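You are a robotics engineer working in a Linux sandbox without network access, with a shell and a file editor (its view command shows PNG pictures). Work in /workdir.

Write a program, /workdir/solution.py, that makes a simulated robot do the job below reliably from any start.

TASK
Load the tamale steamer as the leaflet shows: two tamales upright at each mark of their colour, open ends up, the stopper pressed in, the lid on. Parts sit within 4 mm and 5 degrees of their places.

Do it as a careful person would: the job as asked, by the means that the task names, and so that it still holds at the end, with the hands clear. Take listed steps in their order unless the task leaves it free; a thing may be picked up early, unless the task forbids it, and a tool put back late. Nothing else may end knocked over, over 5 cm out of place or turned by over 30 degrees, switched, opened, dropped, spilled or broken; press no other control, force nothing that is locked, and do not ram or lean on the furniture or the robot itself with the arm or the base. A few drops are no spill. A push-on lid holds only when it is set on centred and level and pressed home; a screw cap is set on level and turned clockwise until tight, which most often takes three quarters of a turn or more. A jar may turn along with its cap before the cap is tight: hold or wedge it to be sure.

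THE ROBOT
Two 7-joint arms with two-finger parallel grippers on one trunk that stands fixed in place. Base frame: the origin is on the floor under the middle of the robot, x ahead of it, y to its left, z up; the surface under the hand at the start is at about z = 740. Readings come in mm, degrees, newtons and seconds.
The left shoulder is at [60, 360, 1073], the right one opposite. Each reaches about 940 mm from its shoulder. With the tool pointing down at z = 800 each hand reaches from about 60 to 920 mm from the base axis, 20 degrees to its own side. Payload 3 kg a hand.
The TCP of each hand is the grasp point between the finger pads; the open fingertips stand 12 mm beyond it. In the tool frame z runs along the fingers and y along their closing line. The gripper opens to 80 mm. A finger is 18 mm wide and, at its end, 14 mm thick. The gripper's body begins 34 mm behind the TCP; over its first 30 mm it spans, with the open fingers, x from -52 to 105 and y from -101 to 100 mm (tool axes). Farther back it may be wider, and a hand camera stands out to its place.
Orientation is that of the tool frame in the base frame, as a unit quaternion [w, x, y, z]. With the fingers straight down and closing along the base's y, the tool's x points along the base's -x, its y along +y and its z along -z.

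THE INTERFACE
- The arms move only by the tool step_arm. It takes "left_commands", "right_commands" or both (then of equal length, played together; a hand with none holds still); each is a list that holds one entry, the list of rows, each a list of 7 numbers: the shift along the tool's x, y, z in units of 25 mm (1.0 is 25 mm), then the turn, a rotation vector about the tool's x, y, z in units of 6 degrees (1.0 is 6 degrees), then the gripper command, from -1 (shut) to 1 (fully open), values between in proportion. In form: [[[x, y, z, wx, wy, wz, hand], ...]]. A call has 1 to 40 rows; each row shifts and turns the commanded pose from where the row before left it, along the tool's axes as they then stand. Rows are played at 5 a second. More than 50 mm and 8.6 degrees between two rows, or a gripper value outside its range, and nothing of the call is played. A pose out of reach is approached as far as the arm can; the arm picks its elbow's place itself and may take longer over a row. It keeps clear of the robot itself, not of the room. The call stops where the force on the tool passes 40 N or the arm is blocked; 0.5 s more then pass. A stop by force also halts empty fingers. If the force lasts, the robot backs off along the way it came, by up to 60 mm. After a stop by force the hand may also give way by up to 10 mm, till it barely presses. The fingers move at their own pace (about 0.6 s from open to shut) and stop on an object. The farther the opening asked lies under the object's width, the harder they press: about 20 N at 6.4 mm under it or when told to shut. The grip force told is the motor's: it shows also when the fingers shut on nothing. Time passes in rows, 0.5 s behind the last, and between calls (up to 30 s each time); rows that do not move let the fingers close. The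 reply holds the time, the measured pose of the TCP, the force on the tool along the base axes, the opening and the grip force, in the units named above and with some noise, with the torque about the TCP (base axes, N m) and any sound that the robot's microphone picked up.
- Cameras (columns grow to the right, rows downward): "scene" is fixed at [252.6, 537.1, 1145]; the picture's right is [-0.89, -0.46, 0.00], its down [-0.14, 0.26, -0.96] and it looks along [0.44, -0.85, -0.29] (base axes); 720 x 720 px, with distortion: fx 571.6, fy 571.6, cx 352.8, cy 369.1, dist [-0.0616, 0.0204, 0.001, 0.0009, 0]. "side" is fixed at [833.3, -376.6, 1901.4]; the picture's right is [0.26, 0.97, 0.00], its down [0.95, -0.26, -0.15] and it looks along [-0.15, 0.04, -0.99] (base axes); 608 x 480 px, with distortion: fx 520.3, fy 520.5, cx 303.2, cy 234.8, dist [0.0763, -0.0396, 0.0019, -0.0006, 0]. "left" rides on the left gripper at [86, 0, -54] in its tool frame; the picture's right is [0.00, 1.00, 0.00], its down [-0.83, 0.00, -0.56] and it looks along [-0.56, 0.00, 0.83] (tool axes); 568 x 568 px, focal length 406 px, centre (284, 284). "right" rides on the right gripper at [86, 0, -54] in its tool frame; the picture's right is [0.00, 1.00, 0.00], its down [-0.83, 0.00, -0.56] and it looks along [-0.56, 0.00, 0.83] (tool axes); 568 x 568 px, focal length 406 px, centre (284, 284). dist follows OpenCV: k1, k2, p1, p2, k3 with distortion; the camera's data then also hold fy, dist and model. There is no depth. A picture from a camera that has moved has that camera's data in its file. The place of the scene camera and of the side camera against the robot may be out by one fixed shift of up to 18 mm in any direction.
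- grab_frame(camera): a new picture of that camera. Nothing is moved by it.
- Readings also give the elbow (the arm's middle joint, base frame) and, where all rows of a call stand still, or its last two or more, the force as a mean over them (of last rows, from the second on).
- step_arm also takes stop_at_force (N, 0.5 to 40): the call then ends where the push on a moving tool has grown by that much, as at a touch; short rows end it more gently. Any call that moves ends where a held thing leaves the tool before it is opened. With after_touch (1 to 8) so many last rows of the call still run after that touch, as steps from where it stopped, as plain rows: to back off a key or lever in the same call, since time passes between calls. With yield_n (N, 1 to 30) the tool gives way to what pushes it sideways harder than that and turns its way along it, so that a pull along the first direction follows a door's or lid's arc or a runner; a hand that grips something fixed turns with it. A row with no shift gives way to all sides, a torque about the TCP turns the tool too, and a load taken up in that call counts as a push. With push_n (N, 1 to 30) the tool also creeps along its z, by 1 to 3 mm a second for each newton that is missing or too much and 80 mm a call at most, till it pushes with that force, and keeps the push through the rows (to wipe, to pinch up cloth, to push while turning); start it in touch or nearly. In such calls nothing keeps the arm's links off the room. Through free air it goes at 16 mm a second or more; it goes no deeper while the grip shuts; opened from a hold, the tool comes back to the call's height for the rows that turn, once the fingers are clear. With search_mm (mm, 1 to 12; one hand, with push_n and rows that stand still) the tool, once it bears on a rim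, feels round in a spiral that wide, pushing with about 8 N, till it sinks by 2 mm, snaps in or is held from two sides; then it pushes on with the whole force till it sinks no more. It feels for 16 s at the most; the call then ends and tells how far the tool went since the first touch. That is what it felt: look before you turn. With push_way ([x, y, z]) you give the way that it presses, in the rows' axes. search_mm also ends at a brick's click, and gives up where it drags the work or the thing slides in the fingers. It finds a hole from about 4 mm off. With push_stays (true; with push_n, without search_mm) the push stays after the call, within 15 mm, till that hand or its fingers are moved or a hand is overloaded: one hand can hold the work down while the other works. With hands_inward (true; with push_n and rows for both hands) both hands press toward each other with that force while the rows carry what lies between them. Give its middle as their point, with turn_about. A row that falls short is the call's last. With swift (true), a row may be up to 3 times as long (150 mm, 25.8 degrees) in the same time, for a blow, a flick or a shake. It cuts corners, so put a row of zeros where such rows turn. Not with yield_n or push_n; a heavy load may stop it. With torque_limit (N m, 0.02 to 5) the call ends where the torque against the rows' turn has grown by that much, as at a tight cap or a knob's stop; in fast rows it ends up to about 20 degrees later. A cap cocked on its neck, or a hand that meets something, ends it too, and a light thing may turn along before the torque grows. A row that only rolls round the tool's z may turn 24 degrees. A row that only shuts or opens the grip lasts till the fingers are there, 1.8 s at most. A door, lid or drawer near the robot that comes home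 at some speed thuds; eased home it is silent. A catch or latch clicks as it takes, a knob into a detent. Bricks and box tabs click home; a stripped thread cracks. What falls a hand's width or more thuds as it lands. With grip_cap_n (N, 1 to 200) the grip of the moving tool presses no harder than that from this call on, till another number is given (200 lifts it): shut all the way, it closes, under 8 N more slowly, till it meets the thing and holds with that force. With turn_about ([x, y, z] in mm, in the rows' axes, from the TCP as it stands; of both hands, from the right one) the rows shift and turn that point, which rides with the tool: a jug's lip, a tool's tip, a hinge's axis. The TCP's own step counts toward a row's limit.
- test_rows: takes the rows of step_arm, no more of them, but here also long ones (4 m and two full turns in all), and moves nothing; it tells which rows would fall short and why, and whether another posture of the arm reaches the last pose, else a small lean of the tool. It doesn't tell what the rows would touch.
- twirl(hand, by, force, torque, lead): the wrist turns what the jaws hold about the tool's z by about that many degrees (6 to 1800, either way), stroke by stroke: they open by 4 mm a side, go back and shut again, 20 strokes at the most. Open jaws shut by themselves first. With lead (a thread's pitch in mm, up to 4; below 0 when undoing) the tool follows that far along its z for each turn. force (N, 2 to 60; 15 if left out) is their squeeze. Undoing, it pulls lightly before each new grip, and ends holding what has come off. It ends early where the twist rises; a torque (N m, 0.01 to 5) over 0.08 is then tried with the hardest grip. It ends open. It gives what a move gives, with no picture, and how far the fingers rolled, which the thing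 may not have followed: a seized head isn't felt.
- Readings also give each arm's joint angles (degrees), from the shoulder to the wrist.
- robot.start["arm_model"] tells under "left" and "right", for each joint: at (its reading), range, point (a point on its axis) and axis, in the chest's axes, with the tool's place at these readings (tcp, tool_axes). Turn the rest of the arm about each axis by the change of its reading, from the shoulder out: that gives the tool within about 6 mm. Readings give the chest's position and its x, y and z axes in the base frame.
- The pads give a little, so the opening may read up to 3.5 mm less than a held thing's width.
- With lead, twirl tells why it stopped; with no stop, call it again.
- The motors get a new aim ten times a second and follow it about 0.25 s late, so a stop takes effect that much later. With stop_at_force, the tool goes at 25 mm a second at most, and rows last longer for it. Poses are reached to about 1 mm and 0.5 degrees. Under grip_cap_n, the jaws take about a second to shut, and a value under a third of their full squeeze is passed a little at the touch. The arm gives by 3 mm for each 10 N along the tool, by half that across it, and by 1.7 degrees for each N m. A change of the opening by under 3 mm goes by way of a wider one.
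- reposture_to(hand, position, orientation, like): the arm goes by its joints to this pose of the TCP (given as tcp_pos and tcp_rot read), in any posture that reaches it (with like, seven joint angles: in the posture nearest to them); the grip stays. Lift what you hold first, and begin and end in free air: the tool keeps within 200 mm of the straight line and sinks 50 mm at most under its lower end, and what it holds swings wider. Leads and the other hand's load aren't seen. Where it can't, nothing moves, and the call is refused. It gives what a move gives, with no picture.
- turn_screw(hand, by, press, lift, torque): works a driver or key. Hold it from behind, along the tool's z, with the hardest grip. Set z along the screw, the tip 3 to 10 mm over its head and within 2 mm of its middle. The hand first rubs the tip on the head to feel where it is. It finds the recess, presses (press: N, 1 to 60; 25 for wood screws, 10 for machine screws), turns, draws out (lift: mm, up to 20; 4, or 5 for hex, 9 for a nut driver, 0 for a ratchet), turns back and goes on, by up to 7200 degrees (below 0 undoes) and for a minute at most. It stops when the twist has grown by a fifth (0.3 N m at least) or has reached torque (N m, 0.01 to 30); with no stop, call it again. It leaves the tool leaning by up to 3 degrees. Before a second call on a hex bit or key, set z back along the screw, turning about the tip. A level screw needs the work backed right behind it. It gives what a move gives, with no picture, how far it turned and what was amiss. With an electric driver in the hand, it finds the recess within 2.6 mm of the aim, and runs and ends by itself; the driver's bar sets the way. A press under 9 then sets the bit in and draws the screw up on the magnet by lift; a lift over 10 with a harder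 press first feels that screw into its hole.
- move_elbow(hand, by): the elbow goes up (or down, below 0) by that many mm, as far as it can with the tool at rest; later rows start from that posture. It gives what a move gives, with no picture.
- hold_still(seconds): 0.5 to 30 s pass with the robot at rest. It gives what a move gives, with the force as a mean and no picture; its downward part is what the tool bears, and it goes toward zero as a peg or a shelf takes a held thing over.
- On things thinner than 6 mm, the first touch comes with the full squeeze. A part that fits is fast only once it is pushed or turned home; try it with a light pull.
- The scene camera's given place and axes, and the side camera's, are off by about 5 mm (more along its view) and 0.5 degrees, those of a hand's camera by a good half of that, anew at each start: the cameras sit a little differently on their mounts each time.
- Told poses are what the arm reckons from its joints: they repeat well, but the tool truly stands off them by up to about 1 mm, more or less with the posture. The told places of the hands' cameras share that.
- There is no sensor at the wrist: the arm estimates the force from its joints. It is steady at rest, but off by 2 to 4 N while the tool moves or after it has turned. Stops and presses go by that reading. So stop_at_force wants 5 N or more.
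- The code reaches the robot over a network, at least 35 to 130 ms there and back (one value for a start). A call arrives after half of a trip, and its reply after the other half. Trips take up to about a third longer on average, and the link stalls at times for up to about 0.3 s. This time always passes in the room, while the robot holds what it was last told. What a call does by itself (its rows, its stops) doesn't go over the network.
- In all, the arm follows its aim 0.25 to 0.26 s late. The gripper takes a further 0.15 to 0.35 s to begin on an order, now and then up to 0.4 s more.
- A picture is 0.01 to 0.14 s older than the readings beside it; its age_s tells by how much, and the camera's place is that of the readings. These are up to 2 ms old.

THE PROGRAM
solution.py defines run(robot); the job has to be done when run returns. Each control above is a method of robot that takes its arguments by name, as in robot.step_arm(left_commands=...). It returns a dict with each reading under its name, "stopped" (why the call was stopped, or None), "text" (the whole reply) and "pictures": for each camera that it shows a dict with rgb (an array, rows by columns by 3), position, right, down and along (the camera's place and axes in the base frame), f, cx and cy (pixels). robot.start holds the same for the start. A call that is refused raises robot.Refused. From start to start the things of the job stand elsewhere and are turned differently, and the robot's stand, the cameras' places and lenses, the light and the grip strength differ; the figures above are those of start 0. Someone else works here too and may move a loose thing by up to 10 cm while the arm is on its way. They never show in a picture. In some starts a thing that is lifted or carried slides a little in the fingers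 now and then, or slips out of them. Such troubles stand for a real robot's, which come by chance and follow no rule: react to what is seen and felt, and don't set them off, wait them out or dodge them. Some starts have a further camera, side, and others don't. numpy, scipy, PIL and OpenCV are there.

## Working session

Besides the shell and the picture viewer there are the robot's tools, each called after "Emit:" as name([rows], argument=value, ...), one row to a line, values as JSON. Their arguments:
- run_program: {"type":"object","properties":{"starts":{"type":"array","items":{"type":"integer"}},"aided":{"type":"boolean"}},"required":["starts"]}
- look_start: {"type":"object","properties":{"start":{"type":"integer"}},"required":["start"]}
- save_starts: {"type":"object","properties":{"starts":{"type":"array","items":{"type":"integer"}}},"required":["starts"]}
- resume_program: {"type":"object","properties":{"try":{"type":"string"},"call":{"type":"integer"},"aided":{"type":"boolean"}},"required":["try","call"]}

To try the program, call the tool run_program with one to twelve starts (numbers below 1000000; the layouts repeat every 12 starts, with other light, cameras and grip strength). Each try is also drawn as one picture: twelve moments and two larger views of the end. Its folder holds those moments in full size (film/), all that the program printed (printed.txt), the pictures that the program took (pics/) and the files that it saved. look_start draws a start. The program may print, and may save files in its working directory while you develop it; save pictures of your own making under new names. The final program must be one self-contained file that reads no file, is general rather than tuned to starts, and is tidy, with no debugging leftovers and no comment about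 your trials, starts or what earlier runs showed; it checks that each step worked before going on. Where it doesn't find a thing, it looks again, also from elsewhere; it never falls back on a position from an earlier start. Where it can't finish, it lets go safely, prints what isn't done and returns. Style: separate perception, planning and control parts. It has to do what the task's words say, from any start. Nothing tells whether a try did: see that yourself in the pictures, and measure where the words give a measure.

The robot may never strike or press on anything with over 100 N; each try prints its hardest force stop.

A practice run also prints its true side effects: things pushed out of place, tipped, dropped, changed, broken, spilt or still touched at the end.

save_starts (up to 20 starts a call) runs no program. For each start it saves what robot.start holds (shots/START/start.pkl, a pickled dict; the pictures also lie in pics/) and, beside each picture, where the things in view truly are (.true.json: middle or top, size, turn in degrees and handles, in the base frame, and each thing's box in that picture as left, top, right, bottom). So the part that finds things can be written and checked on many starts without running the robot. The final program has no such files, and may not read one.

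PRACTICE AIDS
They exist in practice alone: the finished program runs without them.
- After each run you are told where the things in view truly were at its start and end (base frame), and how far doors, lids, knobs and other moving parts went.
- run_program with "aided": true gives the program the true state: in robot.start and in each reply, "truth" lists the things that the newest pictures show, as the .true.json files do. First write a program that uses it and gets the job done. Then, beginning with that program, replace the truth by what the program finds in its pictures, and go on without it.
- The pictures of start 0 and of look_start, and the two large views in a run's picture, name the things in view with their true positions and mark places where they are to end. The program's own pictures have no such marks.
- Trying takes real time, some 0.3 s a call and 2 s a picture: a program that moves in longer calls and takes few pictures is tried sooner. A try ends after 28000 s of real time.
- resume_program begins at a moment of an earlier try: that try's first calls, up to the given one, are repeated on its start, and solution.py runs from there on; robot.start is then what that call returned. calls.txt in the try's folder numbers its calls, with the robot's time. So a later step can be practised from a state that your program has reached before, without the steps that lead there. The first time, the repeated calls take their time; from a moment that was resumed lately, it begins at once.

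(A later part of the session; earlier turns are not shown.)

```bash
    return [yaw + offset for offset in sorted(range(-180, 180, step), key=abs)]


def posture(pose):
    return "standing" if pose.tilt < 35 else "lying" if pose.tilt < 145 else "inverted"


def grasps_at(point, yaws, pitches, opening, widths):
    return [Grasp(Pose(point, tool_axes(yaw, pitch)), opening, widths)
            for pitch, yaw in product(pitches, yaws)]


def tamale_moves(pose):
    """Ways onward for a tamale, best first: grasps, and the tilt to set it down at (None: load)."""
    along = bearing(pose.R[:, 2])
    if posture(pose) == "standing":
        return [(grasps_at(pose.apply(Z * 48), (pose.yaw, pose.yaw + 180), (0,), 52, (27, 34)), None),
                (grasps_at(pose.apply(Z * 42), around(pose.yaw, 30), (0,), 62, (27, 46)), 0)]
    if posture(pose) == "inverted":
        return [(grasps_at(pose.apply(Z * -10), around(pose.yaw + 90, 90), (50,), 62, (27, 46)), 90),
                (grasps_at(pose.apply(Z * -42), around(pose.yaw, 30), (0,), 62, (27, 46)), 180)]
    level = abs(pose.tilt - 90) < 4
    return [(grasps_at(pose.apply(Z * 10) + Z * 2, (along,) * level, (-40,), 60, (27, 46)), 0),
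            *[([grasp for shift in (0, 14, -14, 28, -28)
                for grasp in grasps_at(pose.apply(Z * shift) + Z * 7, (along, along + 180),
                                       (0, 18, -18), opening, (27, 46))], 90) for opening in (54, 47)]]


def stopper_moves(pose):
    """Ways onward for the stopper; the hand must lean to pass it between filler and pot."""
    cap, plug, along = (23, 29), (17, 29), bearing(pose.R[:, 2])
    if posture(pose) == "standing":
        return [(grasps_at(pose.p + Z * 11, around(40), (35,), 46, cap), None),
                (grasps_at(pose.p + Z * 11, around(40), (0, 18), 42, cap), 0)]
    if posture(pose) == "inverted":
        return [(grasps_at(pose.p + Z * 12, around(60), (36,), 46, plug), 96),
                (grasps_at(pose.p + Z * 11, around(40), (0, 18), 42, plug), 180)]
    point = pose.apply(Z * 8) + Z * 3
    return [(grasps_at(point, (along,), (-46,), 46, cap), None),
            (grasps_at(point, (along, along + 180), (0, 18, -18), 42, cap), 90)]


def knob_grasps(thing, yaw, pitches):
    """Grasps of the rack's or the lid's knob, square to the part even if it lies askew."""
    height, opening, widths = (57, 46, (12, 18)) if thing.part is RACK else (46, 56, (27, 35))
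    lean = turn(unit(np.cross(Z, thing.pose.R[:, 2])) * thing.pose.tilt)
    return [grasp._replace(hand=Pose(grasp.hand.p, lean @ grasp.hand.R))
            for grasp in grasps_at(thing.pose.apply(Z * height), around(yaw), pitches, opening, widths)]


def seating_pose(seat, grip, yaw):
    """Hand pose at about this yaw that holds a gripped part upright with its origin at the seat."""
    level = Pose(np.zeros(3)) * grip.inverse()
    return upright(seat, yaw - hand_yaw(level)) * grip.inverse()


def tamale_seats(pot, diagonals):
    """The two places at each of these marks, spread slightly to leave room for a finger."""
    return [(pot * upright(np.zeros(3), diagonal) * Pose((TAMALE_SEAT + Y * 1.3) * vec(1, side, 1)))
            for diagonal in diagonals for side in (1, -1)]


EOF
cat > 60_control.py <<'EOF'
# ======================================================================================
# Control
# ======================================================================================


class Trouble(Exception):
    """A step didn't go as planned."""


class Slipped(Trouble):
    """The held thing has left the fingers."""


class Arm:
    """Moves one hand, keeps track of what it holds and takes its pictures."""

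    def __init__(self, robot, side, readings, things):
        self.robot, self.side, self.readings = robot, side, readings
        self.planner = Planner(ArmModel(robot.start, side), things)
        self.opening, self.thing, self.grip, self.grip_gap = 80.0, None, None, 0.0
        picture = robot.start["pictures"][side]
        on_hand = self.pose.inverse() * camera_pose(picture)
        self.camera = Camera(on_hand, table_tint([picture]), np.zeros(6))
        view = View(picture, self.camera, self.pose.p, self.gap)
        fit([view], [], view.hand, np.zeros(6), 30, calibrate=True)
        self.camera = self.camera._replace(mount=view.mount)

    def reading(self, name):
        return self.readings[f"{self.side}_{name}"]

    @property
    def pose(self):
        w, *xyz = self.reading("tcp_rot")
        return Pose(self.reading("tcp_pos"), Rotation.from_quat([*xyz, w]).as_matrix())

    @property
    def gap(self):
        return self.reading("finger_gap")

    def note(self, reply):
        """Takes in a reply; tells whether the call ended at a touch."""
        self.readings.update(reply)
        stopped = reply["stopped"] or ""
        if self.thing:
            self.thing.pose = self.pose * self.grip
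            if "left the tool" in stopped or self.gap < self.grip_gap / 2 - 2:
                name, self.thing, self.grip = self.thing.part.name, None, None
                raise Slipped(f"the {name} slipped out of the {self.side} hand")
        if stopped and "as was asked" not in stopped:
            raise Trouble(f"the {self.side} arm was stopped: {stopped}")
        return bool(stopped)

    def play(self, steps, **options):
        """Plays steps (shift and turn in the tool's axes); tells whether a touch ended them."""
        rows = [[*map(float, step / vec(25, 25, 25, 6, 6, 6)), self.opening / 40 - 1] for step in steps]
        return any(self.note(self.robot.step_arm(**{f"{self.side}_commands": [rows[i:i + 40]]}, **options))
                   for i in range(0, len(rows), 40))

    def move(self, *way, stride=40.0, rest=0, **options):
        """Goes through these poses, at most stride mm a row; tells whether a touch stopped it."""
        here, steps = self.pose, []
        for goal in way:
            change = here.inverse() * goal
            swing = turn_vector(change.R)
            count = int(np.ceil(max(norm(change.p) / stride, norm(swing) / 8) - 1e-6))
            steps += [np.concatenate([turn(-swing * i / count) @ change.p, swing]) / count
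                      for i in range(count)]
            here = goal
        if self.play(steps + [np.zeros(6)] * rest, **options):
            return True
        miss = self.pose.inverse() * here
        if norm(miss.p) > 8 or norm(turn_vector(miss.R)) > 4:
            raise Trouble(f"the {self.side} hand fell {norm(miss.p):.0f} mm short of its aim")
        return False

    def settle(self, goal):
        """Trims away what is left of the distance to a pose."""
        for _ in range(4):
            miss = self.pose.inverse() * goal
            swing = turn_vector(miss.R)
            if norm(miss.p) < 0.6 and norm(swing) < 0.35:
                break
            self.play([0.6 * np.concatenate([miss.p, swing]), np.zeros(6)])

    def travel(self, goal, rest=0):
        gap = max(self.gap, self.opening)
        self.move(*self.planner.route(self.pose, goal, gap, self.thing, self.grip), rest=rest)

    def feel(self, goal, force, stride=5.0):
        """Goes toward a pose until something resists; returns the distance that is left."""
        if self.move(goal, stride=stride, rest=1, stop_at_force=force):
            return norm(goal.p - self.pose.p)
        return 0.0

    def rise(self, by, stride=40.0):
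        self.move(self.pose + Z * by, stride=stride)

    def set_jaws(self, opening):
        self.opening = min(opening, 80.0)
        self.play([np.zeros(6)])

    def close_on(self, thing, widths):
        """Grips a thing and checks by the finger gap that it is between the pads."""
        self.set_jaws(0)
        if not widths[0] <= self.gap <= widths[1]:
            raise Trouble(f"the fingers closed to {self.gap:.0f} mm, not on the {thing.part.name}")
        grip = self.pose.inverse() * thing.pose
        self.thing, self.grip, self.grip_gap = thing, grip, self.gap

    def release(self, clearance):
        self.thing = self.grip = None
        self.set_jaws(self.gap + clearance)

    def wait(self, seconds):
        self.note(self.robot.hold_still(seconds=seconds))

    def look(self, goal=None):
        """A picture from the given pose, or from where the hand rests."""
        if goal:
            self.opening = self.opening if self.thing else 80.0
            self.travel(goal, rest=2)
        picture = self.robot.grab_frame(camera=self.side)["pictures"][self.side]
        return View(picture, self.camera, self.pose.p, self.gap)

    def park(self):
        """Takes the empty hand out of the way, and the elbow back up if it has swung aside."""
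        home = HOME[self.side]
        if norm(self.pose.p - home.p) > 20:
            self.travel(home)
        if self.twisted():
            x, y, z, w = map(float, Rotation.from_matrix(home.R).as_quat())
            like = self.planner.model.solve(home)[0].tolist()
            self.note(self.robot.reposture_to(hand=self.side, position=home.p.tolist(),
                                              orientation=[w, x, y, z], like=like))

    def twisted(self):
        return abs(self.reading("joint angles")[2]) > 45


EOF
cat > 70_job.py <<'EOF'
# ======================================================================================
# The job
# ======================================================================================

ATTEMPTS = 6
SURE = {"stopper": 0.75, "disc": 0.7, "tamale": 0.68, "divider": 0.55}
VIEW_DISTANCE = {"stopper": 200, "disc": 310, "tamale": 220, "divider": 270}
SLIDE = vec(5, 1, 5, 1, 6, 1)


class Job:
    """The leaflet's steps, each checked by sight and repeated if it went wrong."""

    def __init__(self, robot):
        self.robot = robot
        self.pot, self.stopper, self.rack, self.lid = map(Thing, (POT, STOPPER, RACK, LID))
        self.wide, self.narrow, self.holder = map(Thing, (WIDE_DIVIDER, NARROW_DIVIDER, HOLDER))
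        self.tray = Thing(None)
        self.tamales = [Thing(part) for part in (GREEN_TAMALE, CORN_TAMALE) for _ in range(4)]
        self.things = [self.pot, self.stopper, self.rack, self.lid, self.wide, self.narrow,
                       self.holder, self.tray, *self.tamales]
        readings = dict(robot.start)
        self.left, self.right = (Arm(robot, side, readings, self.things) for side in ("left", "right"))
        self.marks = {}

    def steps(self):
        yield "finding the pot and the parts", self.survey
        yield "stopper", self.fit_stopper
        yield "rack", lambda: self.fit_disc(self.rack)
        yield "wide divider", lambda: self.fit_divider(self.wide)
        yield "narrow divider", lambda: self.fit_divider(self.narrow)
        for part, index in product((GREEN_TAMALE, CORN_TAMALE), range(4)):
            yield f"{part.name} {index + 1}", lambda p=part, i=index: self.load_tamale(p, i)
        yield "lid", lambda: self.fit_disc(self.lid)

    def attempt(self, name, step):
        for _ in range(ATTEMPTS):
            try:
                step()
                return True
            except (Trouble, self.robot.Refused) as trouble:
                print(f"{name}: {trouble}")
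                self.make_safe()
        return False

    def make_safe(self):
        """Sets down what the hands hold and takes them clear."""
        for arm in (self.left, self.right):
            try:
                if arm.thing is None and arm.opening == 0:
                    arm.release(16 if arm.gap > 3 else 0)
                if arm.pose.p[2] < 1000:
                    in_pot = self.pot.pose and apart(arm.pose.p, self.pot.pose.p) < 100
                    arm.rise(1015 - arm.pose.p[2] if in_pot else 50, stride=12)
                if arm.thing:
                    tilt = {"standing": 0, "lying": 90, "inverted": 180}[posture(arm.thing.pose)]
                    self.set_down(arm, tilt)
                arm.park()
            except (Trouble, self.robot.Refused) as trouble:
                print(f"clearing the {arm.side} hand: {trouble}")

    # ---- Looking -----------------------------------------------------------------------

    def survey(self):
        self.left.park()
        views = [self.right.look(pose) for pose in SEARCH_POSES["right"][:3]]
        self.tray.part, self.tray.pose = find_tray(views[0]) or (None, None)
        for thing in self.tamales:
            thing.pose = self.pick_out(thing, views[0])
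        for thing in (self.stopper, self.rack, self.lid):
            thing.pose = self.pick_out(thing, views[2]) or self.pick_out(thing, views[1])
        self.pot.pose = find_pot(views[1]) or self.search(self.right, self.pot)
        self.calibrate()

    def calibrate(self):
        """Views of the empty pot from several sides fix its place and the right camera's mount."""
        centre = self.pot.pose.p
        views = [self.right.look(Pose(at_height(centre, 1025) - heading(yaw) * back, tool_axes(yaw)))
                 for yaw, back in ((160, 20), (80, 20), (0, 50))]
        found = fit(views, POT.shape + POT_FILLER + POT_FLOOR, self.pot.pose,
                    vec(30, 30, 2, 0, 0, 30), 12, calibrate=True)
        if found.support < 0.6:
            raise Trouble("the pot's outline doesn't match the pictures")
        self.pot.pose = found.pose
        self.right.camera = self.right.camera._replace(mount=views[0].mount)
        self.marks = dict(zip((GREEN_TAMALE.name, CORN_TAMALE.name), read_marks(views, found.pose)))

    def pick_out(self, thing, view):
        """The thing's pose in a picture, leaving aside others of its kind that are known."""
        if thing is self.pot:
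            return find_pot(view, thing.pose)
        if thing.part.name not in view.finds:
            view.finds[thing.part.name] = find_all(thing.part, view, SURE[thing.part.kind])
        twins = [t.pose.p for t in self.things if t.part is thing.part and t is not thing and t.pose]
        poses = [pose for _, pose in view.finds[thing.part.name]
                 if all(apart(pose.p, twin) > 25 for twin in twins)]
        if thing.pose and twins:
            poses.sort(key=lambda pose: apart(pose.p, thing.pose.p))
        return poses[0] if poses else None

    def other(self, arm):
        return self.left if arm is self.right else self.right

    def search(self, arm, thing):
        """Looks over the table for a thing, with this hand first and then with the other."""
        for looker in (arm, self.other(arm)):
            self.other(looker).park()
            poses = SEARCH_POSES[looker.side]
            if thing.pose:
                poses = sorted(poses, key=lambda pose: apart(pose.p, thing.pose.p))
            for pose in poses:
                found = self.pick_out(thing, looker.look(pose))
                if found:
                    return found
        raise Trouble(f"the {thing.part.name} is nowhere to be seen")

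    def locate(self, arm, thing, yaw):
        """Takes a close look at a thing, following it if it has moved."""
        for _ in range(4):
            expected = thing.pose = thing.pose or self.search(arm, thing)
            self.other(arm).park()
            target = at_height(expected.p, np.clip(expected.p[2], TABLE + 15, TABLE + 52))
            viewpoint = arm.planner.viewpoint(target, VIEW_DISTANCE[thing.part.kind], yaw)
            if viewpoint is None:
                raise Trouble(f"the {arm.side} hand can't get a view of the {thing.part.name}")
            view = arm.look(viewpoint)
            score, pose = refine(thing.part, [view], expected)
            if score < SURE[thing.part.kind] or expected.p[2] > TABLE + 60:
                pose = self.pick_out(thing, view)
            if pose and apart(pose.p, expected.p) < 30:
                thing.pose = pose
                return view
            thing.pose = pose or self.search(arm, thing)
        raise Trouble(f"the {thing.part.name} can't be made out")

    def look_into_pot(self):
        """A picture from straight above the pot; follows the pot if it has shifted."""
        self.left.park()
        for _ in range(3):
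            hand = aim_camera(self.pot.pose.p, 355, tool_axes(120, -30), 4.3)
            view = self.right.look(hand)
            before, seen = self.pot.pose, find_pot(view, self.pot.pose)
            self.pot.pose = seen or self.search(self.right, self.pot)
            if seen and apart(seen.p, before.p) < 15:
                return view
        raise Trouble("the pot can't be made out")

    def seat_of(self, thing):
        return self.pot.pose * SEATS[thing.part.name]

    def measure_grip(self, arm, views, least=0.45):
        """Finds how the held thing really sits in the fingers."""
        found = max((fit(views, arm.thing.part.shape, arm.pose * arm.grip, SLIDE, reach, arm.pose)
                     for reach in (8, 24)), key=lambda f: f.support)
        if found.support < least:
            raise Trouble(f"the {arm.thing.part.name} can't be made out in the hand")
        arm.thing.pose, arm.grip = found.pose, arm.pose.inverse() * found.pose

    def view_from_the_side(self):
        """The left camera's picture of what hangs over the pot, registered on the pot's rim."""
        target = self.pot.pose.p + Z * (POT_HEIGHT + 45)
        view = self.left.look(aim_camera(target, 320, tool_axes(-45, 30), 3))
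        rim = fit([view], POT.shape, self.pot.pose, vec(5, 5, 5, 0, 0, 0), 10)
        if rim.support < 0.3 or norm(rim.pose.p - self.pot.pose.p) > 6:
            raise Trouble("the pot isn't where it was")
        view.eye = view.eye + (self.pot.pose.p - rim.pose.p)
        view.hide_hand(self.right.pose, self.right.gap)
        return view

    # ---- Handling ----------------------------------------------------------------------

    def pick(self, arm, thing, grasp, lift=45):
        arm.opening = grasp.opening
        arm.travel(grasp.hand + Z * 45)
        if arm.feel(grasp.hand, 8) > 3:
            raise Trouble(f"the fingers met something on the way to the {thing.part.name}")
        arm.settle(grasp.hand)
        arm.close_on(thing, grasp.widths)
        arm.rise(lift, stride=15)

    def set_down(self, arm, tilt, yaws=None):
        """Rests the held thing on a free spot of the table, its axis at the given tilt."""
        thing = arm.thing
        hand = arm.planner.staging(thing, arm.grip, tilt, yaws or around(hand_yaw(arm.pose), 30))
        if hand is None:
            raise Trouble(f"there is no room to set the {thing.part.name} down")
        arm.travel(hand + Z * 35)
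        if not arm.feel(hand + Z * 8, 7):
            arm.feel(hand - Z * 8, 5, stride=2)
        arm.release(30)
        arm.move(arm.pose + arm.pose.R[:, 2] * -45, arm.pose + arm.pose.R[:, 2] * -45 + Z * 45)

    def work_into_hand(self, thing, moves_of):
        """Sets a thing down and grips it anew until the right hand holds it ready for loading."""
        arm = self.right
        for _ in range(6):
            if arm.twisted():
                arm.park()
            yaw = hand_yaw(moves_of(thing.pose)[-1][0][0].hand) if thing.pose else 0
            self.locate(arm, thing, yaw)
            grasp, tilt = self.choose_move(thing, moves_of(thing.pose))
            self.pick(arm, thing, grasp, 45 if tilt is None else 55)
            if tilt is None:
                return
            self.set_down(arm, tilt, (115, 135, 95) if tilt == 0 else (60, 80, 40))
        raise Trouble(f"the {thing.part.name} doesn't come to stand upright")

    def choose_move(self, thing, moves):
        for candidates, tilt in moves:
            for grasp in self.right.planner.grasps(thing, candidates):
                return grasp, tilt
        raise Trouble(f"the {thing.part.name} lies where the hand can't grip it")

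    def lower_into_pot(self, yaw):
        """Lowers the held rack, divider or lid as far as the hand can follow, and lets go."""
        arm, thing = self.right, self.right.thing
        rim = self.pot.pose.p[2] + POT_HEIGHT
        for _ in range(3):
            seat = self.seat_of(thing).p
            above = Z * (rim + 22 - seat[2] - thing.skin[:, 2].min())
            arm.travel(seating_pose(seat, arm.grip, yaw) + above, rest=2)
            self.measure_grip(arm, [self.view_from_the_side(), arm.look()], 0.35)
            hand = seating_pose(seat, arm.grip, yaw)
            arm.move(hand + above - Z * 14, stride=8, rest=1)
            arm.settle(hand + above - Z * 14)
            if thing is self.lid:
                short = arm.feel(hand - Z * 8, 10, stride=1.5) - 8
            else:
                short = arm.feel(hand + Z * (rim + 3.5 - hand.apply(PALM)[:, 2].min()), 7, stride=4)
            if short < 3:
                arm.release(14)
                arm.move(arm.pose + Z * 30, stride=8)
                arm.rise(50)
                return
            arm.move(hand + above, stride=10)
        raise Trouble(f"the {thing.part.name} catches on the pot")

    # ---- The leaflet's steps -----------------------------------------------------------

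    def fit_stopper(self):
        arm, thing = self.right, self.stopper
        self.work_into_hand(thing, stopper_moves)
        seat, outward = self.seat_of(thing).p, -self.pot.pose.R[:, 0]
        hands = [seating_pose(seat, arm.grip, self.pot.pose.yaw + swing) for swing in (0, 15, -15, 28, -28)]
        hand = next((h for h in hands if arm.planner.model.solve(h)), hands[0])
        arm.travel(hand + outward * 60 + Z * 45)
        arm.move(hand + outward * 8 + Z * 26, rest=2)
        view = arm.look()
        self.measure_grip(arm, [view])
        seen = fit([view], POT_FILLER, self.pot.pose, vec(2, 2, 1, 0, 0, 0), 8)
        if seen.support < 0.5:
            raise Trouble("the filler isn't where it was")
        hand = seating_pose(seen.pose.apply(SEATS["stopper"].p), arm.grip, hand_yaw(hand))
        arm.move(hand + Z * 17, rest=1)
        arm.settle(hand + Z * 17)
        arm.feel(hand - Z * 8, 18, stride=1.5)
        arm.release(14)
        arm.move(hand + outward * 45 + Z * 45, rest=2)
        found = fit([arm.look()], STOPPER.shape, self.seat_of(thing), vec(3, 3, 5, 3, 3, 0), 14)
        self.accept(thing, found)

    def accept(self, thing, found):
        miss = found.pose.p - self.seat_of(thing).p
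        print("accept", thing.part.name, miss, found.pose.tilt, found.support, found.seen)
        thing.pose, thing.seated = found.pose, True

    def fit_disc(self, thing):
        arm = self.right
        for _ in range(3):
            grasp = None
            if thing.pose is None or any(arm.planner.grasps(thing, knob_grasps(thing, 45, (0,)))):
                self.locate(arm, thing, 45)
                grasp = next(arm.planner.grasps(thing, knob_grasps(thing, 45, (0,))), None)
            if grasp:
                break
            self.bring_nearer(thing)
        else:
            raise Trouble(f"the {thing.part.name} stays out of reach")
        self.pick(arm, thing, grasp)
        self.lower_into_pot(self.pot.pose.yaw + 45)
        if thing is self.lid:
            self.left.park()
            view = arm.look(arm.planner.viewpoint(self.seat_of(thing).p, 290, 60))
        else:
            view = self.look_into_pot()
        self.accept(thing, fit([view], thing.part.shape, self.seat_of(thing), vec(5, 5, 8, 5, 5, 0), 10))

    def bring_nearer(self, thing):
        """The left hand fetches the rack or lid, first drawing it within its own reach."""
        arm = self.left
        shoulder = arm.planner.model.shoulder
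        for _ in range(4):
            yaw = bearing(thing.pose.p - shoulder)
            self.locate(arm, thing, yaw)
            grasp = next(arm.planner.grasps(thing, knob_grasps(thing, yaw, (15, 30))), None)
            if grasp:
                self.pick(arm, thing, grasp)
                self.set_down(arm, 0, (-60, -40, -80))
                return
            self.drag(arm, thing, yaw)

    def drag(self, arm, thing, yaw):
        hands = [Pose(thing.pose.p - heading(yaw + swing) * radius + Z * 34, tool_axes(yaw, pitch))
                 for radius, pitch, swing in product((72, 88), (30, 38), (12, 0))]
        hand = arm.planner.first(hands, 0, thing)
        if hand is None:
            raise Trouble(f"the {thing.part.name} is out of reach")
        arm.opening = 0.0
        arm.travel(hand + Z * 25 - heading(yaw) * 30)
        arm.move(hand + Z * 18)
        arm.feel(hand - Z * 20, 6, stride=2)
        distance = np.clip(apart(thing.pose.p, arm.planner.model.shoulder) - 825, 30, 110)
        stroke = np.concatenate([arm.pose.R.T @ heading(170) * 4, np.zeros(3)])
        arm.play([np.zeros(6)] * 5 + [stroke] * int(distance / 4), push_n=8,
                 push_way=(-arm.pose.R[2]).tolist())
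        arm.move(arm.pose + Z * 60 - heading(yaw) * 20)

    def fit_divider(self, thing):
        left, right = self.left, self.right
        if self.holder.pose is None:
            self.right.park()
            for pose in SEARCH_POSES["left"]:
                view = left.look(pose)
                for divider in (self.narrow, self.wide):
                    divider.pose = divider.pose or self.pick_out(divider, view)
                if self.narrow.pose and self.wide.pose:
                    self.holder.pose = upright(at_height((self.narrow.pose.p + self.wide.pose.p) / 2, TABLE), self.narrow.pose.yaw)
                    break
        yaw = wrap(thing.pose.yaw, 180)
        self.locate(left, thing, yaw + (35 if thing is self.wide else -45))
        yaw = wrap(thing.pose.yaw, 180)
        thing.pose = upright(thing.pose.p, yaw)
        grasp = next(left.planner.grasps(thing, grasps_at(thing.pose.apply(vec(-70, 0, 27)), (yaw,), (40, 30, 20), 24, (0, 3))), None)
        if grasp is None:
            raise Trouble(f"the {thing.part.name} stands where the hand can't grip it")
        self.pick(left, thing, grasp, 50)
        left.travel(upright(vec(520, 0, 870), -90) * left.grip.inverse(), rest=2)
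        view = right.look(aim_camera(thing.pose.p, 240, tool_axes(20, 12), 5))
        view.hide_hand(left.pose, left.gap)
        self.measure_grip(left, [view])
        hand = thing.pose * Pose(vec(16, 0, 37), tool_axes(180))
        right.opening = 30.0
        right.travel(hand + Z * 35)
        if right.feel(hand, 8) > 3:
            raise Trouble(f"the fingers met the {thing.part.name}'s edge")
        right.settle(hand)
        right.close_on(thing, (0, 3))
        left.release(36)
        left.move(left.pose + vec(0, 130, 35))
        self.lower_into_pot(self.seat_of(thing).yaw)
        view = self.look_into_pot()
        self.accept(thing, fit([view], thing.part.shape, self.seat_of(thing), vec(3, 3, 3, 0, 0, 3), 6))

    def load_tamale(self, part, index):
        arm = self.right
        waiting = [t for t in self.tamales if t.part is part and not t.seated]
        thing = min(waiting, key=lambda t: apart(t.pose.p, STAGING[0]) if t.pose else np.inf)
        self.work_into_hand(thing, tamale_moves)
        seat = tamale_seats(self.pot.pose, self.marks[part.name])[index]
        yaw = 90 + wrap(seat.yaw - 90, 180)
        for _ in range(3):
            self.measure_grip(arm, [arm.look(seating_pose(seat.p, arm.grip, yaw) + Z * 145)])
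            hand = seating_pose(seat.p, arm.grip, yaw)
            arm.move(hand + Z * 114, stride=12, rest=1)
            arm.settle(hand + Z * 114)
            if not arm.feel(hand + Z * 8, 7):
                break
            arm.move(hand + Z * 145, stride=10)
        else:
            raise Trouble(f"something is in the {part.name}'s way")
        arm.settle(hand + Z * 8)
        arm.feel(hand - Z * 5, 5, stride=1.5)
        arm.release(3.6)
        arm.move(hand + Z * 34, stride=6)
        arm.rise(50)
        thing.seated = True
        self.look_into_pot()


def run(robot):
    job = Job(robot)
    steps = list(job.steps())
    while steps and job.attempt(*steps[0]):
        steps.pop(0)
    job.make_safe()
    print("Not done: " + ", ".join(name for name, _ in steps) if steps else "The steamer is loaded.")
EOF
cat > 90_dev.py <<'EOF'


# ---- DEV ----
import pickle as _pk, traceback as _tb, sys as _sys
np.set_printoptions(precision=1, suppress=True)
LOG = []; _S = {'n': 0, 'truth': []}
_NAMES = {'stopper': 'stopper', 'rack': 'steaming rack', 'lid': 'steamer lid', 'wide divider': 'wide', 'narrow divider': 'narrow', 'banana leaf tamale': 'banana', 'corn husk tamale': 'corn husk'}
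def _say(*a): print('  [%d %.0f]' % (_S['n'], _S.get('t', 0)), *a)
def _vs(thing):
    part, pose = thing.part, thing.pose
    c = pose.apply(Z * {'rack': 29, 'lid': 26}.get(part.name, 0))
    T = [t for t in _S['truth'] or [] if _NAMES[part.name] in t['name']]
    s = '%s %s yaw %.0f tilt %.1f' % (part.name[:6], c, pose.yaw, pose.tilt)
    if T:
        t = min(T, key=lambda t: norm(t['centre'] - c)); s += ' %s %s (%s %s)' % ('ERR' if norm(c - t['centre']) > 3.2 else 'err', c - t['centre'], t['yaw'], t['tilt'])
    return s
class _Robot:
    def __init__(s, r): s.r = r; s.start = r.start; s.Refused = r.Refused
    def __getattr__(s, k):
        def f(**kw):
            r = getattr(s.r, k)(**kw); _S['n'] += 1; _S['t'] = r.get('t', _S.get('t', 0))
            if k == 'grab_frame': _S['truth'] = r.get('truth')
            else:
                ex = [l[:110] for l in r['text'].split('\n') if not l.startswith(('left_', 'right_', 'chest', 't:', 'truth')) and 'joints allow' not in l and 'as was asked' not in l and 'stops so far' not in l]
                h = 'left' if 'left_commands' in kw or kw.get('hand') == 'left' else 'right'
                if ex or k == 'reposture_to': _say('!!', k, h, r[h + '_tcp_pos'], np.round(r[h + '_joint angles']), ex)
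            return r
        return f
def _wrap(cls, name, after):
    old = getattr(cls, name)
    def new(self, *a, **k):
        r = old(self, *a, **k); after(self, r, *a, **k); return r
    setattr(cls, name, new)
def _looked(arm, v, *a, **k):
    st = [f.name for f in _tb.extract_stack() if f.name not in ('new', '_looked', '<lambda>', '<listcomp>')]
    LOG.append(dict(label=st[-1], step=_S.get('step'), n=_S['n'], cam=arm.side, truth=_S['truth'], camera=(arm.camera.on_hand.p, arm.camera.on_hand.R, arm.camera.tint, arm.camera.mount),
        things=[(t.part.name, t.pose.p, t.pose.R, t.seated) for t in arm.planner.things if t.pose], read={k: x for k, x in arm.readings.items() if k.startswith(('left_', 'right_'))}))
_wrap(Arm, 'look', _looked)
_wrap(Job, 'locate', lambda j, r, arm, t, *a: _say('locate', _vs(t), 'score %.2f' % refine(t.part, [r], t.pose, 2)[0]))
_wrap(Job, 'measure_grip', lambda j, r, arm, views, *a: _say('grip', _vs(arm.thing), arm.grip.p, 'sup %.2f' % fit(views, arm.thing.part.shape, arm.thing.pose, np.zeros(6), 0).support))
_wrap(Job, 'calibrate', lambda j, r: _say('pot', j.pot.pose.p, round(j.pot.pose.yaw, 1), j.right.camera.mount, j.marks.values(), [t.part.name for t in j.things if t.part and not t.pose]))
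_wrap(Job, 'look_into_pot', lambda j, r, *a: _say('pot', j.pot.pose.p, round(j.pot.pose.yaw, 1)))
_att = Job.attempt
def _attempt(j, name, step):
    _S['step'] = name; _S['job'] = j; _say('STEP', name)
    return _att(j, name, step)
Job.attempt = _attempt
_run = run
def run(robot):
    try: _run(_Robot(robot))
    except Exception: _tb.print_exc(file=_sys.stdout)
    _pk.dump(LOG, open('log.pkl', 'wb')); print('\n' * 2500)
EOF
cd ../tmp && python3 - <<'EOF'
from ed import *
sub('''        for corners in FINGER_HULLS:
            for finger in on_both_fingers(corners, gap):
                self.hide(self.hand.apply(finger))
''','''        self.hide_hand(self.hand, gap)
        self.finds = {}
''')
sub('''    def unmasked(''','''    def hide_hand(self, hand, gap):
        for corners in FINGER_HULLS:
            for finger in on_both_fingers(corners, gap):
                self.hide(hand.apply(finger))

    def unmasked(''')
EOF
cat > ../build.sh <<'EOF'
#!/bin/sh
# build.sh [final] : concatenates src/ into solution.py
cd /workdir; if [ "$1" = final ]; then cat src/[0-8]*.py > solution.py; else cat src/[0-9]*.py $1 > solution.py; fi; python3 -m py_compile solution.py && wc -l solution.py
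EOF
chmod +x ../build.sh; ../build.sh
cat > a.py <<'EOF'
from lib import *
import time
class R: pass
for s in list(range(12))+[27,31]:
    R.start=pickle.load(open(f'../shots/{s}/start.pkl','rb')); j=Job(R); o=[]
    for a in (j.left,j.right):
        v=View(R.start['pictures'][a.side],a.camera,a.pose.p,a.gap); o+=[a.pose.p.round(),a.camera.tint,a.camera.mount[:3].round(1),round(fit([v],[],v.hand,np.zeros(6),3,calibrate=True).support,2)]
    print(s,*o)
m=j.right.planner.model; t=time.time()
for p,y,pt in (((639,-240,803),0,35),((639,-240,803),15,35),((639,-240,803),-28,44),((639,-240,803),28,44),((500,-70,802),115,50),((500,-70,758),60,-40),((752,-560,766),10,0),((666,-743,766),-20,0),((823,-215,876),45,0),((823,-265,1021),135,0)):
    r=m.solve(Pose(p,tool_axes(y,pt))); print(p,y,pt,r and r[0].round())
for d in (820,840,850,860,870): print(d,[bool(j.left.planner.model.solve(Pose(at_height(vec(60,360,0)+heading(-26)*d,z),tool_axes(-26,pt)))) for z,pt in ((786,30),(831,30),(774,38))])
print(time.time()-t)
EOF
python3 a.py
```

```text
1499 solution.py
0 [ 475.  -96. 1102.] [ 0.23 -0.48] [-3.2 -1.3 -1.1] 0.88 [ 341. -434. 1044.] [ 0.23 -0.46] [ 2.   3.4 -1.4] 0.89
1 [ 477.  -87. 1118.] [ 0.22 -0.42] [ 1.   3.7 -0. ] 0.92 [ 332. -424. 1070.] [ 0.25 -0.42] [3.8 1.  2.7] 0.85
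2 [ 654.  -14. 1053.] [ 0.24 -0.43] [-0.4  1.5  3. ] 0.92 [ 370. -560. 1046.] [ 0.25 -0.42] [ 1.5 -1.5  0.9] 0.89
3 [ 407.  -53. 1090.] [ 0.28 -0.49] [-0.3 -0.4  2.6] 0.83 [ 336. -465. 1129.] [ 0.27 -0.49] [ 2.5  2.1 -2.2] 0.82
4 [ 515.    4. 1100.] [ 0.3  -0.44] [-0.6  2.2 -1.4] 0.94 [ 441. -472. 1108.] [ 0.31 -0.44] [ 0.  -1.2  1.7] 0.85
5 [ 408.  -48. 1059.] [ 0.26 -0.44] [ 0.6 -1.2  2.5] 0.89 [ 435. -542. 1087.] [ 0.27 -0.45] [ 0.1  0.1 -0.5] 0.92
6 [ 533.  -28. 1112.] [ 0.24 -0.35] [0.8 1.6 1. ] 0.84 [ 384. -567. 1075.] [ 0.17 -0.33] [ 3.8 -1.6 -1.3] 0.89
7 [ 485.   17. 1081.] [ 0.21 -0.35] [ 4.5 -0.  -3. ] 0.89 [ 462. -516. 1104.] [ 0.23 -0.39] [0.6 3.7 2.5] 0.9
8 [ 408.  -46. 1082.] [ 0.29 -0.49] [-0.3  0.1 -0.9] 0.94 [ 364. -407. 1081.] [ 0.29 -0.49] [-0.   0.6 -5.5] 0.88
9 [ 406.  -56. 1088.] [ 0.25 -0.45] [-0.2  0.   2.9] 0.87 [ 415. -542. 1034.] [ 0.24 -0.45] [3.9 2.9 4.5] 0.89
10 [ 617.   -1. 1098.] [ 0.23 -0.33] [-0.7 -1.2 -1.4] 0.94 [ 399. -575. 1065.] [ 0.24 -0.35] [-0.1 -0.4  2.2] 0.89
11 [ 521.   -8. 1058.] [ 0.28 -0.43] [-0.6 -2.5  1.1] 0.86 [ 410. -532. 1051.] [ 0.28 -0.45] [-3.1 -0.  -2.9] 0.9
27 [ 479.  -84. 1037.] [ 0.26 -0.46] [ 1.4 -0.  -1.2] 0.89 [ 400. -428. 1109.] [ 0.33 -0.56] [ 1.3 -1.5  0.4] 0.89
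31 [ 529.   20. 1030.] [ 0.24 -0.42] [-1.6  1.2  0.1] 0.89 [ 412. -555. 1119.] [ 0.29 -0.45] [ 0.1  1.7 -8.5] 0.94
(639, -240, 803) 0 35 [ 38.  38. -27. 134. -11. -23.  33.]
(639, -240, 803) 15 35 [  4.  35.   8. 134.   3. -24.  -9.]
(639, -240, 803) -28 44 None
(639, -240, 803) 28 44 None
(500, -70, 802) 115 50 [   4.   32.   17.  124.   59.   50. -145.]
(500, -70, 758) 60 -40 [ 39.  46.  -1.  97. -14.  75. -14.]
(752, -560, 766) 10 0 [-16.  54.  -0.  81.   0.  44. -26.]
(666, -743, 766) -20 0 [-32.  54.  -0.  83.   0.  44. -12.]
(823, -215, 876) 45 0 [ 11.  56.  -0.  61.   0.  63. -34.]
(823, -265, 1021) 135 0 [   7.   47.   -0.   55.    0.   78. -128.]
820 [True, True, True]
840 [True, True, True]
850 [True, True, True]
860 [True, True, True]
870 [True, True, True]
0.04540252685546875
```

```bash
cd /workdir && ls && wc -l src/* && cat build.sh && cat src/10_geometry.py src/20_parts.py
```

```text
__pycache__
build.sh
pics
runs
shots
solution.py
src
start0
tmp
  115 src/10_geometry.py
  102 src/20_parts.py
  224 src/30_view.py
  229 src/40_find.py
  252 src/50_plan.py
  139 src/60_control.py
  386 src/70_job.py
   52 src/90_dev.py
 1499 total
#!/bin/sh
# build.sh [final] : concatenates src/ into solution.py
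cd /workdir; if [ "$1" = final ]; then cat src/[0-8]*.py > solution.py; else cat src/[0-9]*.py $1 > solution.py; fi; python3 -m py_compile solution.py && wc -l solution.py
"""Loads a tamale steamer with a two-armed robot, guided by its hand cameras.

Parts of this file: geometry, the parts' dimensions, perception, planning, control, the job.
Lengths are in mm and angles in degrees; poses are in the robot's base frame.
"""
from collections import namedtuple
from copy import copy
from itertools import product

import cv2
import numpy as np
from scipy import ndimage
from scipy.spatial.transform import Rotation

# ======================================================================================
# Geometry
# ======================================================================================

X, Y, Z = np.eye(3)
DOWN = np.diag([-1.0, 1.0, -1.0])


def vec(*values):
    return np.array(values, float)


def norm(v):
    return float(np.linalg.norm(v))


def unit(v):
    return v / max(norm(v), 1e-9)


def turn(rotation_vector):
    return Rotation.from_rotvec(np.radians(rotation_vector)).as_matrix()


def turn_vector(matrix):
    return np.degrees(Rotation.from_matrix(matrix).as_rotvec())


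def wrap(angle, period=360.0):
    return (angle + period / 2) % period - period / 2


def bearing(v):
    return float(np.degrees(np.arctan2(v[1], v[0])))


def heading(angle):
    return turn(Z * angle)[:, 0]


def at_height(point, z):
    return vec(point[0], point[1], z)


def apart(a, b):
    """Horizontal distance between two points."""
    return float(np.hypot(a[0] - b[0], a[1] - b[1]))


def tool_axes(yaw, pitch=0.0):
    """Fingers down with the camera facing along yaw; pitch tilts the fingers that way."""
    return turn(Z * yaw) @ turn(Y * -pitch) @ DOWN


class Pose:
    """A position p and an orientation R."""

    def __init__(self, p, R=np.eye(3)):
        self.p, self.R = np.array(p, float), np.array(R, float)

    def __mul__(self, other):
        return Pose(self.apply(other.p), self.R @ other.R)

    def __add__(self, shift):
        return Pose(self.p + shift, self.R)

    def inverse(self):
        return Pose(-self.R.T @ self.p, self.R.T)

    def apply(self, points):
        return np.asarray(points, float) @ self.R.T + self.p

    def at_height(self, z):
        return Pose(at_height(self.p, z), self.R)

    def turned(self, rotation_vector):
        """The pose turned about its own axes."""
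        return Pose(self.p, self.R @ turn(rotation_vector))

    @property
    def yaw(self):
        return bearing(self.R[:, 0])

    @property
    def tilt(self):
        return float(np.degrees(np.arccos(np.clip(self.R[2, 2], -1, 1))))


def upright(position, yaw=0.0):
    return Pose(position, turn(Z * yaw))


def ring(radius, z=0.0, count=72):
    angles = np.linspace(0, 2 * np.pi, count, endpoint=False)
    return np.stack([radius * np.cos(angles), radius * np.sin(angles), np.full(count, z)], 1)


def box(xs, ys, zs):
    return np.array(list(product(xs, ys, zs)), float)


# ======================================================================================
# Dimensions of the hands and of the steamer's parts
# ======================================================================================

# A Piece is a convex body whose silhouette shows as an edge. contrast: how its inside differs
# from its surroundings; hides: it covers the pieces after it; faces: it lies on the outside (1)
# or the inside (-1) of a wall round the part's z axis; colour: the colour within the edge.
Piece = namedtuple("Piece", "corners contrast hides faces colour", defaults=(None, False, 0, None))
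# A Solid is a box or an upright cylinder that the hands must keep clear of.
Solid = namedtuple("Solid", "centre half round", defaults=(False,))
Part = namedtuple("Part", "name kind colour shape solids")
DARKER, BRIGHTER, REDDER, BLUER = -X, X, Y, Z

TABLE = 740.0
PAD = np.array([[7.0, -0.4, 9.8], [7.7, 9.7, 9.4], [8.9, 9.2, -5.5], [-9.0, 8.1, -6.5],
                [-9.2, 0.0, -6.1], [-8.5, 0.0, 10.4]])
FINGER_HULLS = [box((-10, 9), (-0.7, 15), (-7, 10.5)),
                np.vstack([box((-10, 10), (7, 15), (-5,)), box((-12, 12), (13, 30), (-36,))])]
FINGER = np.vstack([box((-8, 8), (0, 13.5), (12, 2, -6)), box((-10, 10), (24,), (-20,))])
PALM = np.vstack([box((-20, 20), np.linspace(-102, 102, 13), (-37,)),
                  box((-30, 30), np.linspace(-104, 104, 13), (-65, -100)),
                  box((-52,), (-18, 0, 18), (-42, -80)),
                  box((75, 102), (-20, 0, 20), (-46,)), box((114,), (-20, 0, 20), (-64,))])


def on_both_fingers(corners, gap):
    return [(corners + Y * gap / 2) * vec(1, side, 1) for side in (-1, 1)]


def lathe(*profile):
    return np.vstack([ring(radius, z) for radius, z in profile])


def cylinder(radius, bottom, top, x=0.0):
    return Solid(vec(x, 0, (bottom + top) / 2), vec(radius, radius, (top - bottom) / 2), True)


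def make_tamale(name, colour, roundness):
    """Origin in the middle, x across the broad side, z toward the open end."""
    def oval(width, depth, z):
        circle = ring(1.0, count=36)
        return np.sign(circle) * abs(circle) ** roundness * vec(width, depth, 0) + Z * z

    husk = np.vstack([oval(17.7, 13.1, -52), oval(20.0, 15.5, -49), oval(20.3, 15.8, -35),
                      oval(20.3, 15.8, 15), oval(20.1, 15.5, 35), oval(18.7, 14.3, 50)])
    shape = [Piece(oval(20.1, 15.5, -9.2), faces=1), Piece(oval(20.1, 15.5, -2.5), faces=1),
             Piece(husk, colour=colour)]
    return Part(name, "tamale", colour, shape, [Solid(np.zeros(3), vec(20.5, 15.5, 52))])


def make_divider(name, colour, half_length):
    """Origin in the middle, x along the plate, z toward its top edge."""
    plate = np.vstack([box((-half_length, half_length), (-1, 1), (-34, 40)),
                       box((3 - half_length, half_length - 3), (-1, 1), (-40,))])
    shape = [Piece(box((-11, 11), (0,), (-41, -11)), hides=True), Piece(plate)]
    return Part(name, "divider", colour, shape, [Solid(np.zeros(3), vec(half_length, 1, 40))])


# The pot's origin is under the middle of its floor; its filler lies along -x.
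POT_HEIGHT, POT_BORE, RACK_TOP, MARK_HEIGHT = 160.0, 97.2, 36.0, 145.0
FILLER_TOP = vec(-126, 0, 50)
DIAGONALS = (45, 135, 225, 315)
MARK = np.array([heading(angle) * 96.8 + Z * z for angle in (-11.9, 11.9) for z in (136.2, 153.4)])
POT_RIM = [Piece(ring(POT_BORE, POT_HEIGHT), DARKER), Piece(ring(103.9, POT_HEIGHT))]
POT_MARKS = [Piece(MARK @ turn(Z * angle).T, -BLUER, faces=-1) for angle in DIAGONALS]
POT_FILLER = [Piece(ring(10.3) + FILLER_TOP, DARKER), Piece(ring(13.7) + FILLER_TOP, BLUER)]
POT_FLOOR = [Piece(ring(97.4, 4), BRIGHTER)]

POT = Part("pot", "pot", "steel", POT_RIM + POT_MARKS,
           [cylinder(104, 0, POT_HEIGHT), cylinder(14, 0, 66, FILLER_TOP[0]),
            Solid(Z * 140, vec(32, 131, 6))])
STOPPER = Part("stopper", "stopper", "red",
               [Piece(lathe((13.3, -1.7), (13.3, 13.7)), REDDER, True),
                Piece(lathe((8.9, -14), (9.85, -11), (9.85, 0)), REDDER)],
               [cylinder(13.3, -14, 14)])
# The origins of the rack and the lid are under their middles.
RACK = Part("rack", "disc", "steel",
            [Piece(lathe((7.9, 32), (7.9, 56.4), (6.4, 57.9)), DARKER, True),
             Piece(lathe((86.7, 30.5), (86.7, 32)))],
            [cylinder(87, 0, 32), cylinder(8, 32, 58)])
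LID = Part("lid", "disc", "steel",
           [Piece(lathe((13.6, 28.6), (16.1, 40.3), (14.1, 52)), DARKER, True),
            Piece(ring(93.6, 12), faces=1), Piece(ring(103.9, 12))],
           [cylinder(104, 0, 14), cylinder(70, 14, 29), cylinder(16, 29, 52)])
WIDE_DIVIDER = make_divider("wide divider", None, 96.0)
NARROW_DIVIDER = make_divider("narrow divider", "blue", 92.5)
GREEN_TAMALE = make_tamale("banana leaf tamale", "green", 0.65)
CORN_TAMALE = make_tamale("corn husk tamale", "warm", 0.8)
TAMALE_BAND = -5.8

# The dividers wait side by side in a holder, the tamales lie on a tray.
HOLDER_LEVEL, HOLDER_SPACING, TRAY_FLOOR, TRAY_RIM = 48.0, 48.0, 4.0, 12.0
HOLDER_SLOT = box((-82, 82), (-6, 6), (-46, -24))
HOLDER = Part("holder", "fixture", None, [], [Solid(Z * 11, vec(80, 36, 11))])

# Where the leaflet puts the parts, in the pot's frame.
SEATS = {STOPPER.name: Pose(FILLER_TOP + Z * 1.8), RACK.name: Pose(Z * 4),
         WIDE_DIVIDER.name: upright(Z * (RACK_TOP + 40), 90),
         NARROW_DIVIDER.name: upright(Z * (RACK_TOP + 40), 0), LID.name: Pose(Z * 151)}
TAMALE_SEAT = vec(58.2, 22.2, RACK_TOP + 52)
```

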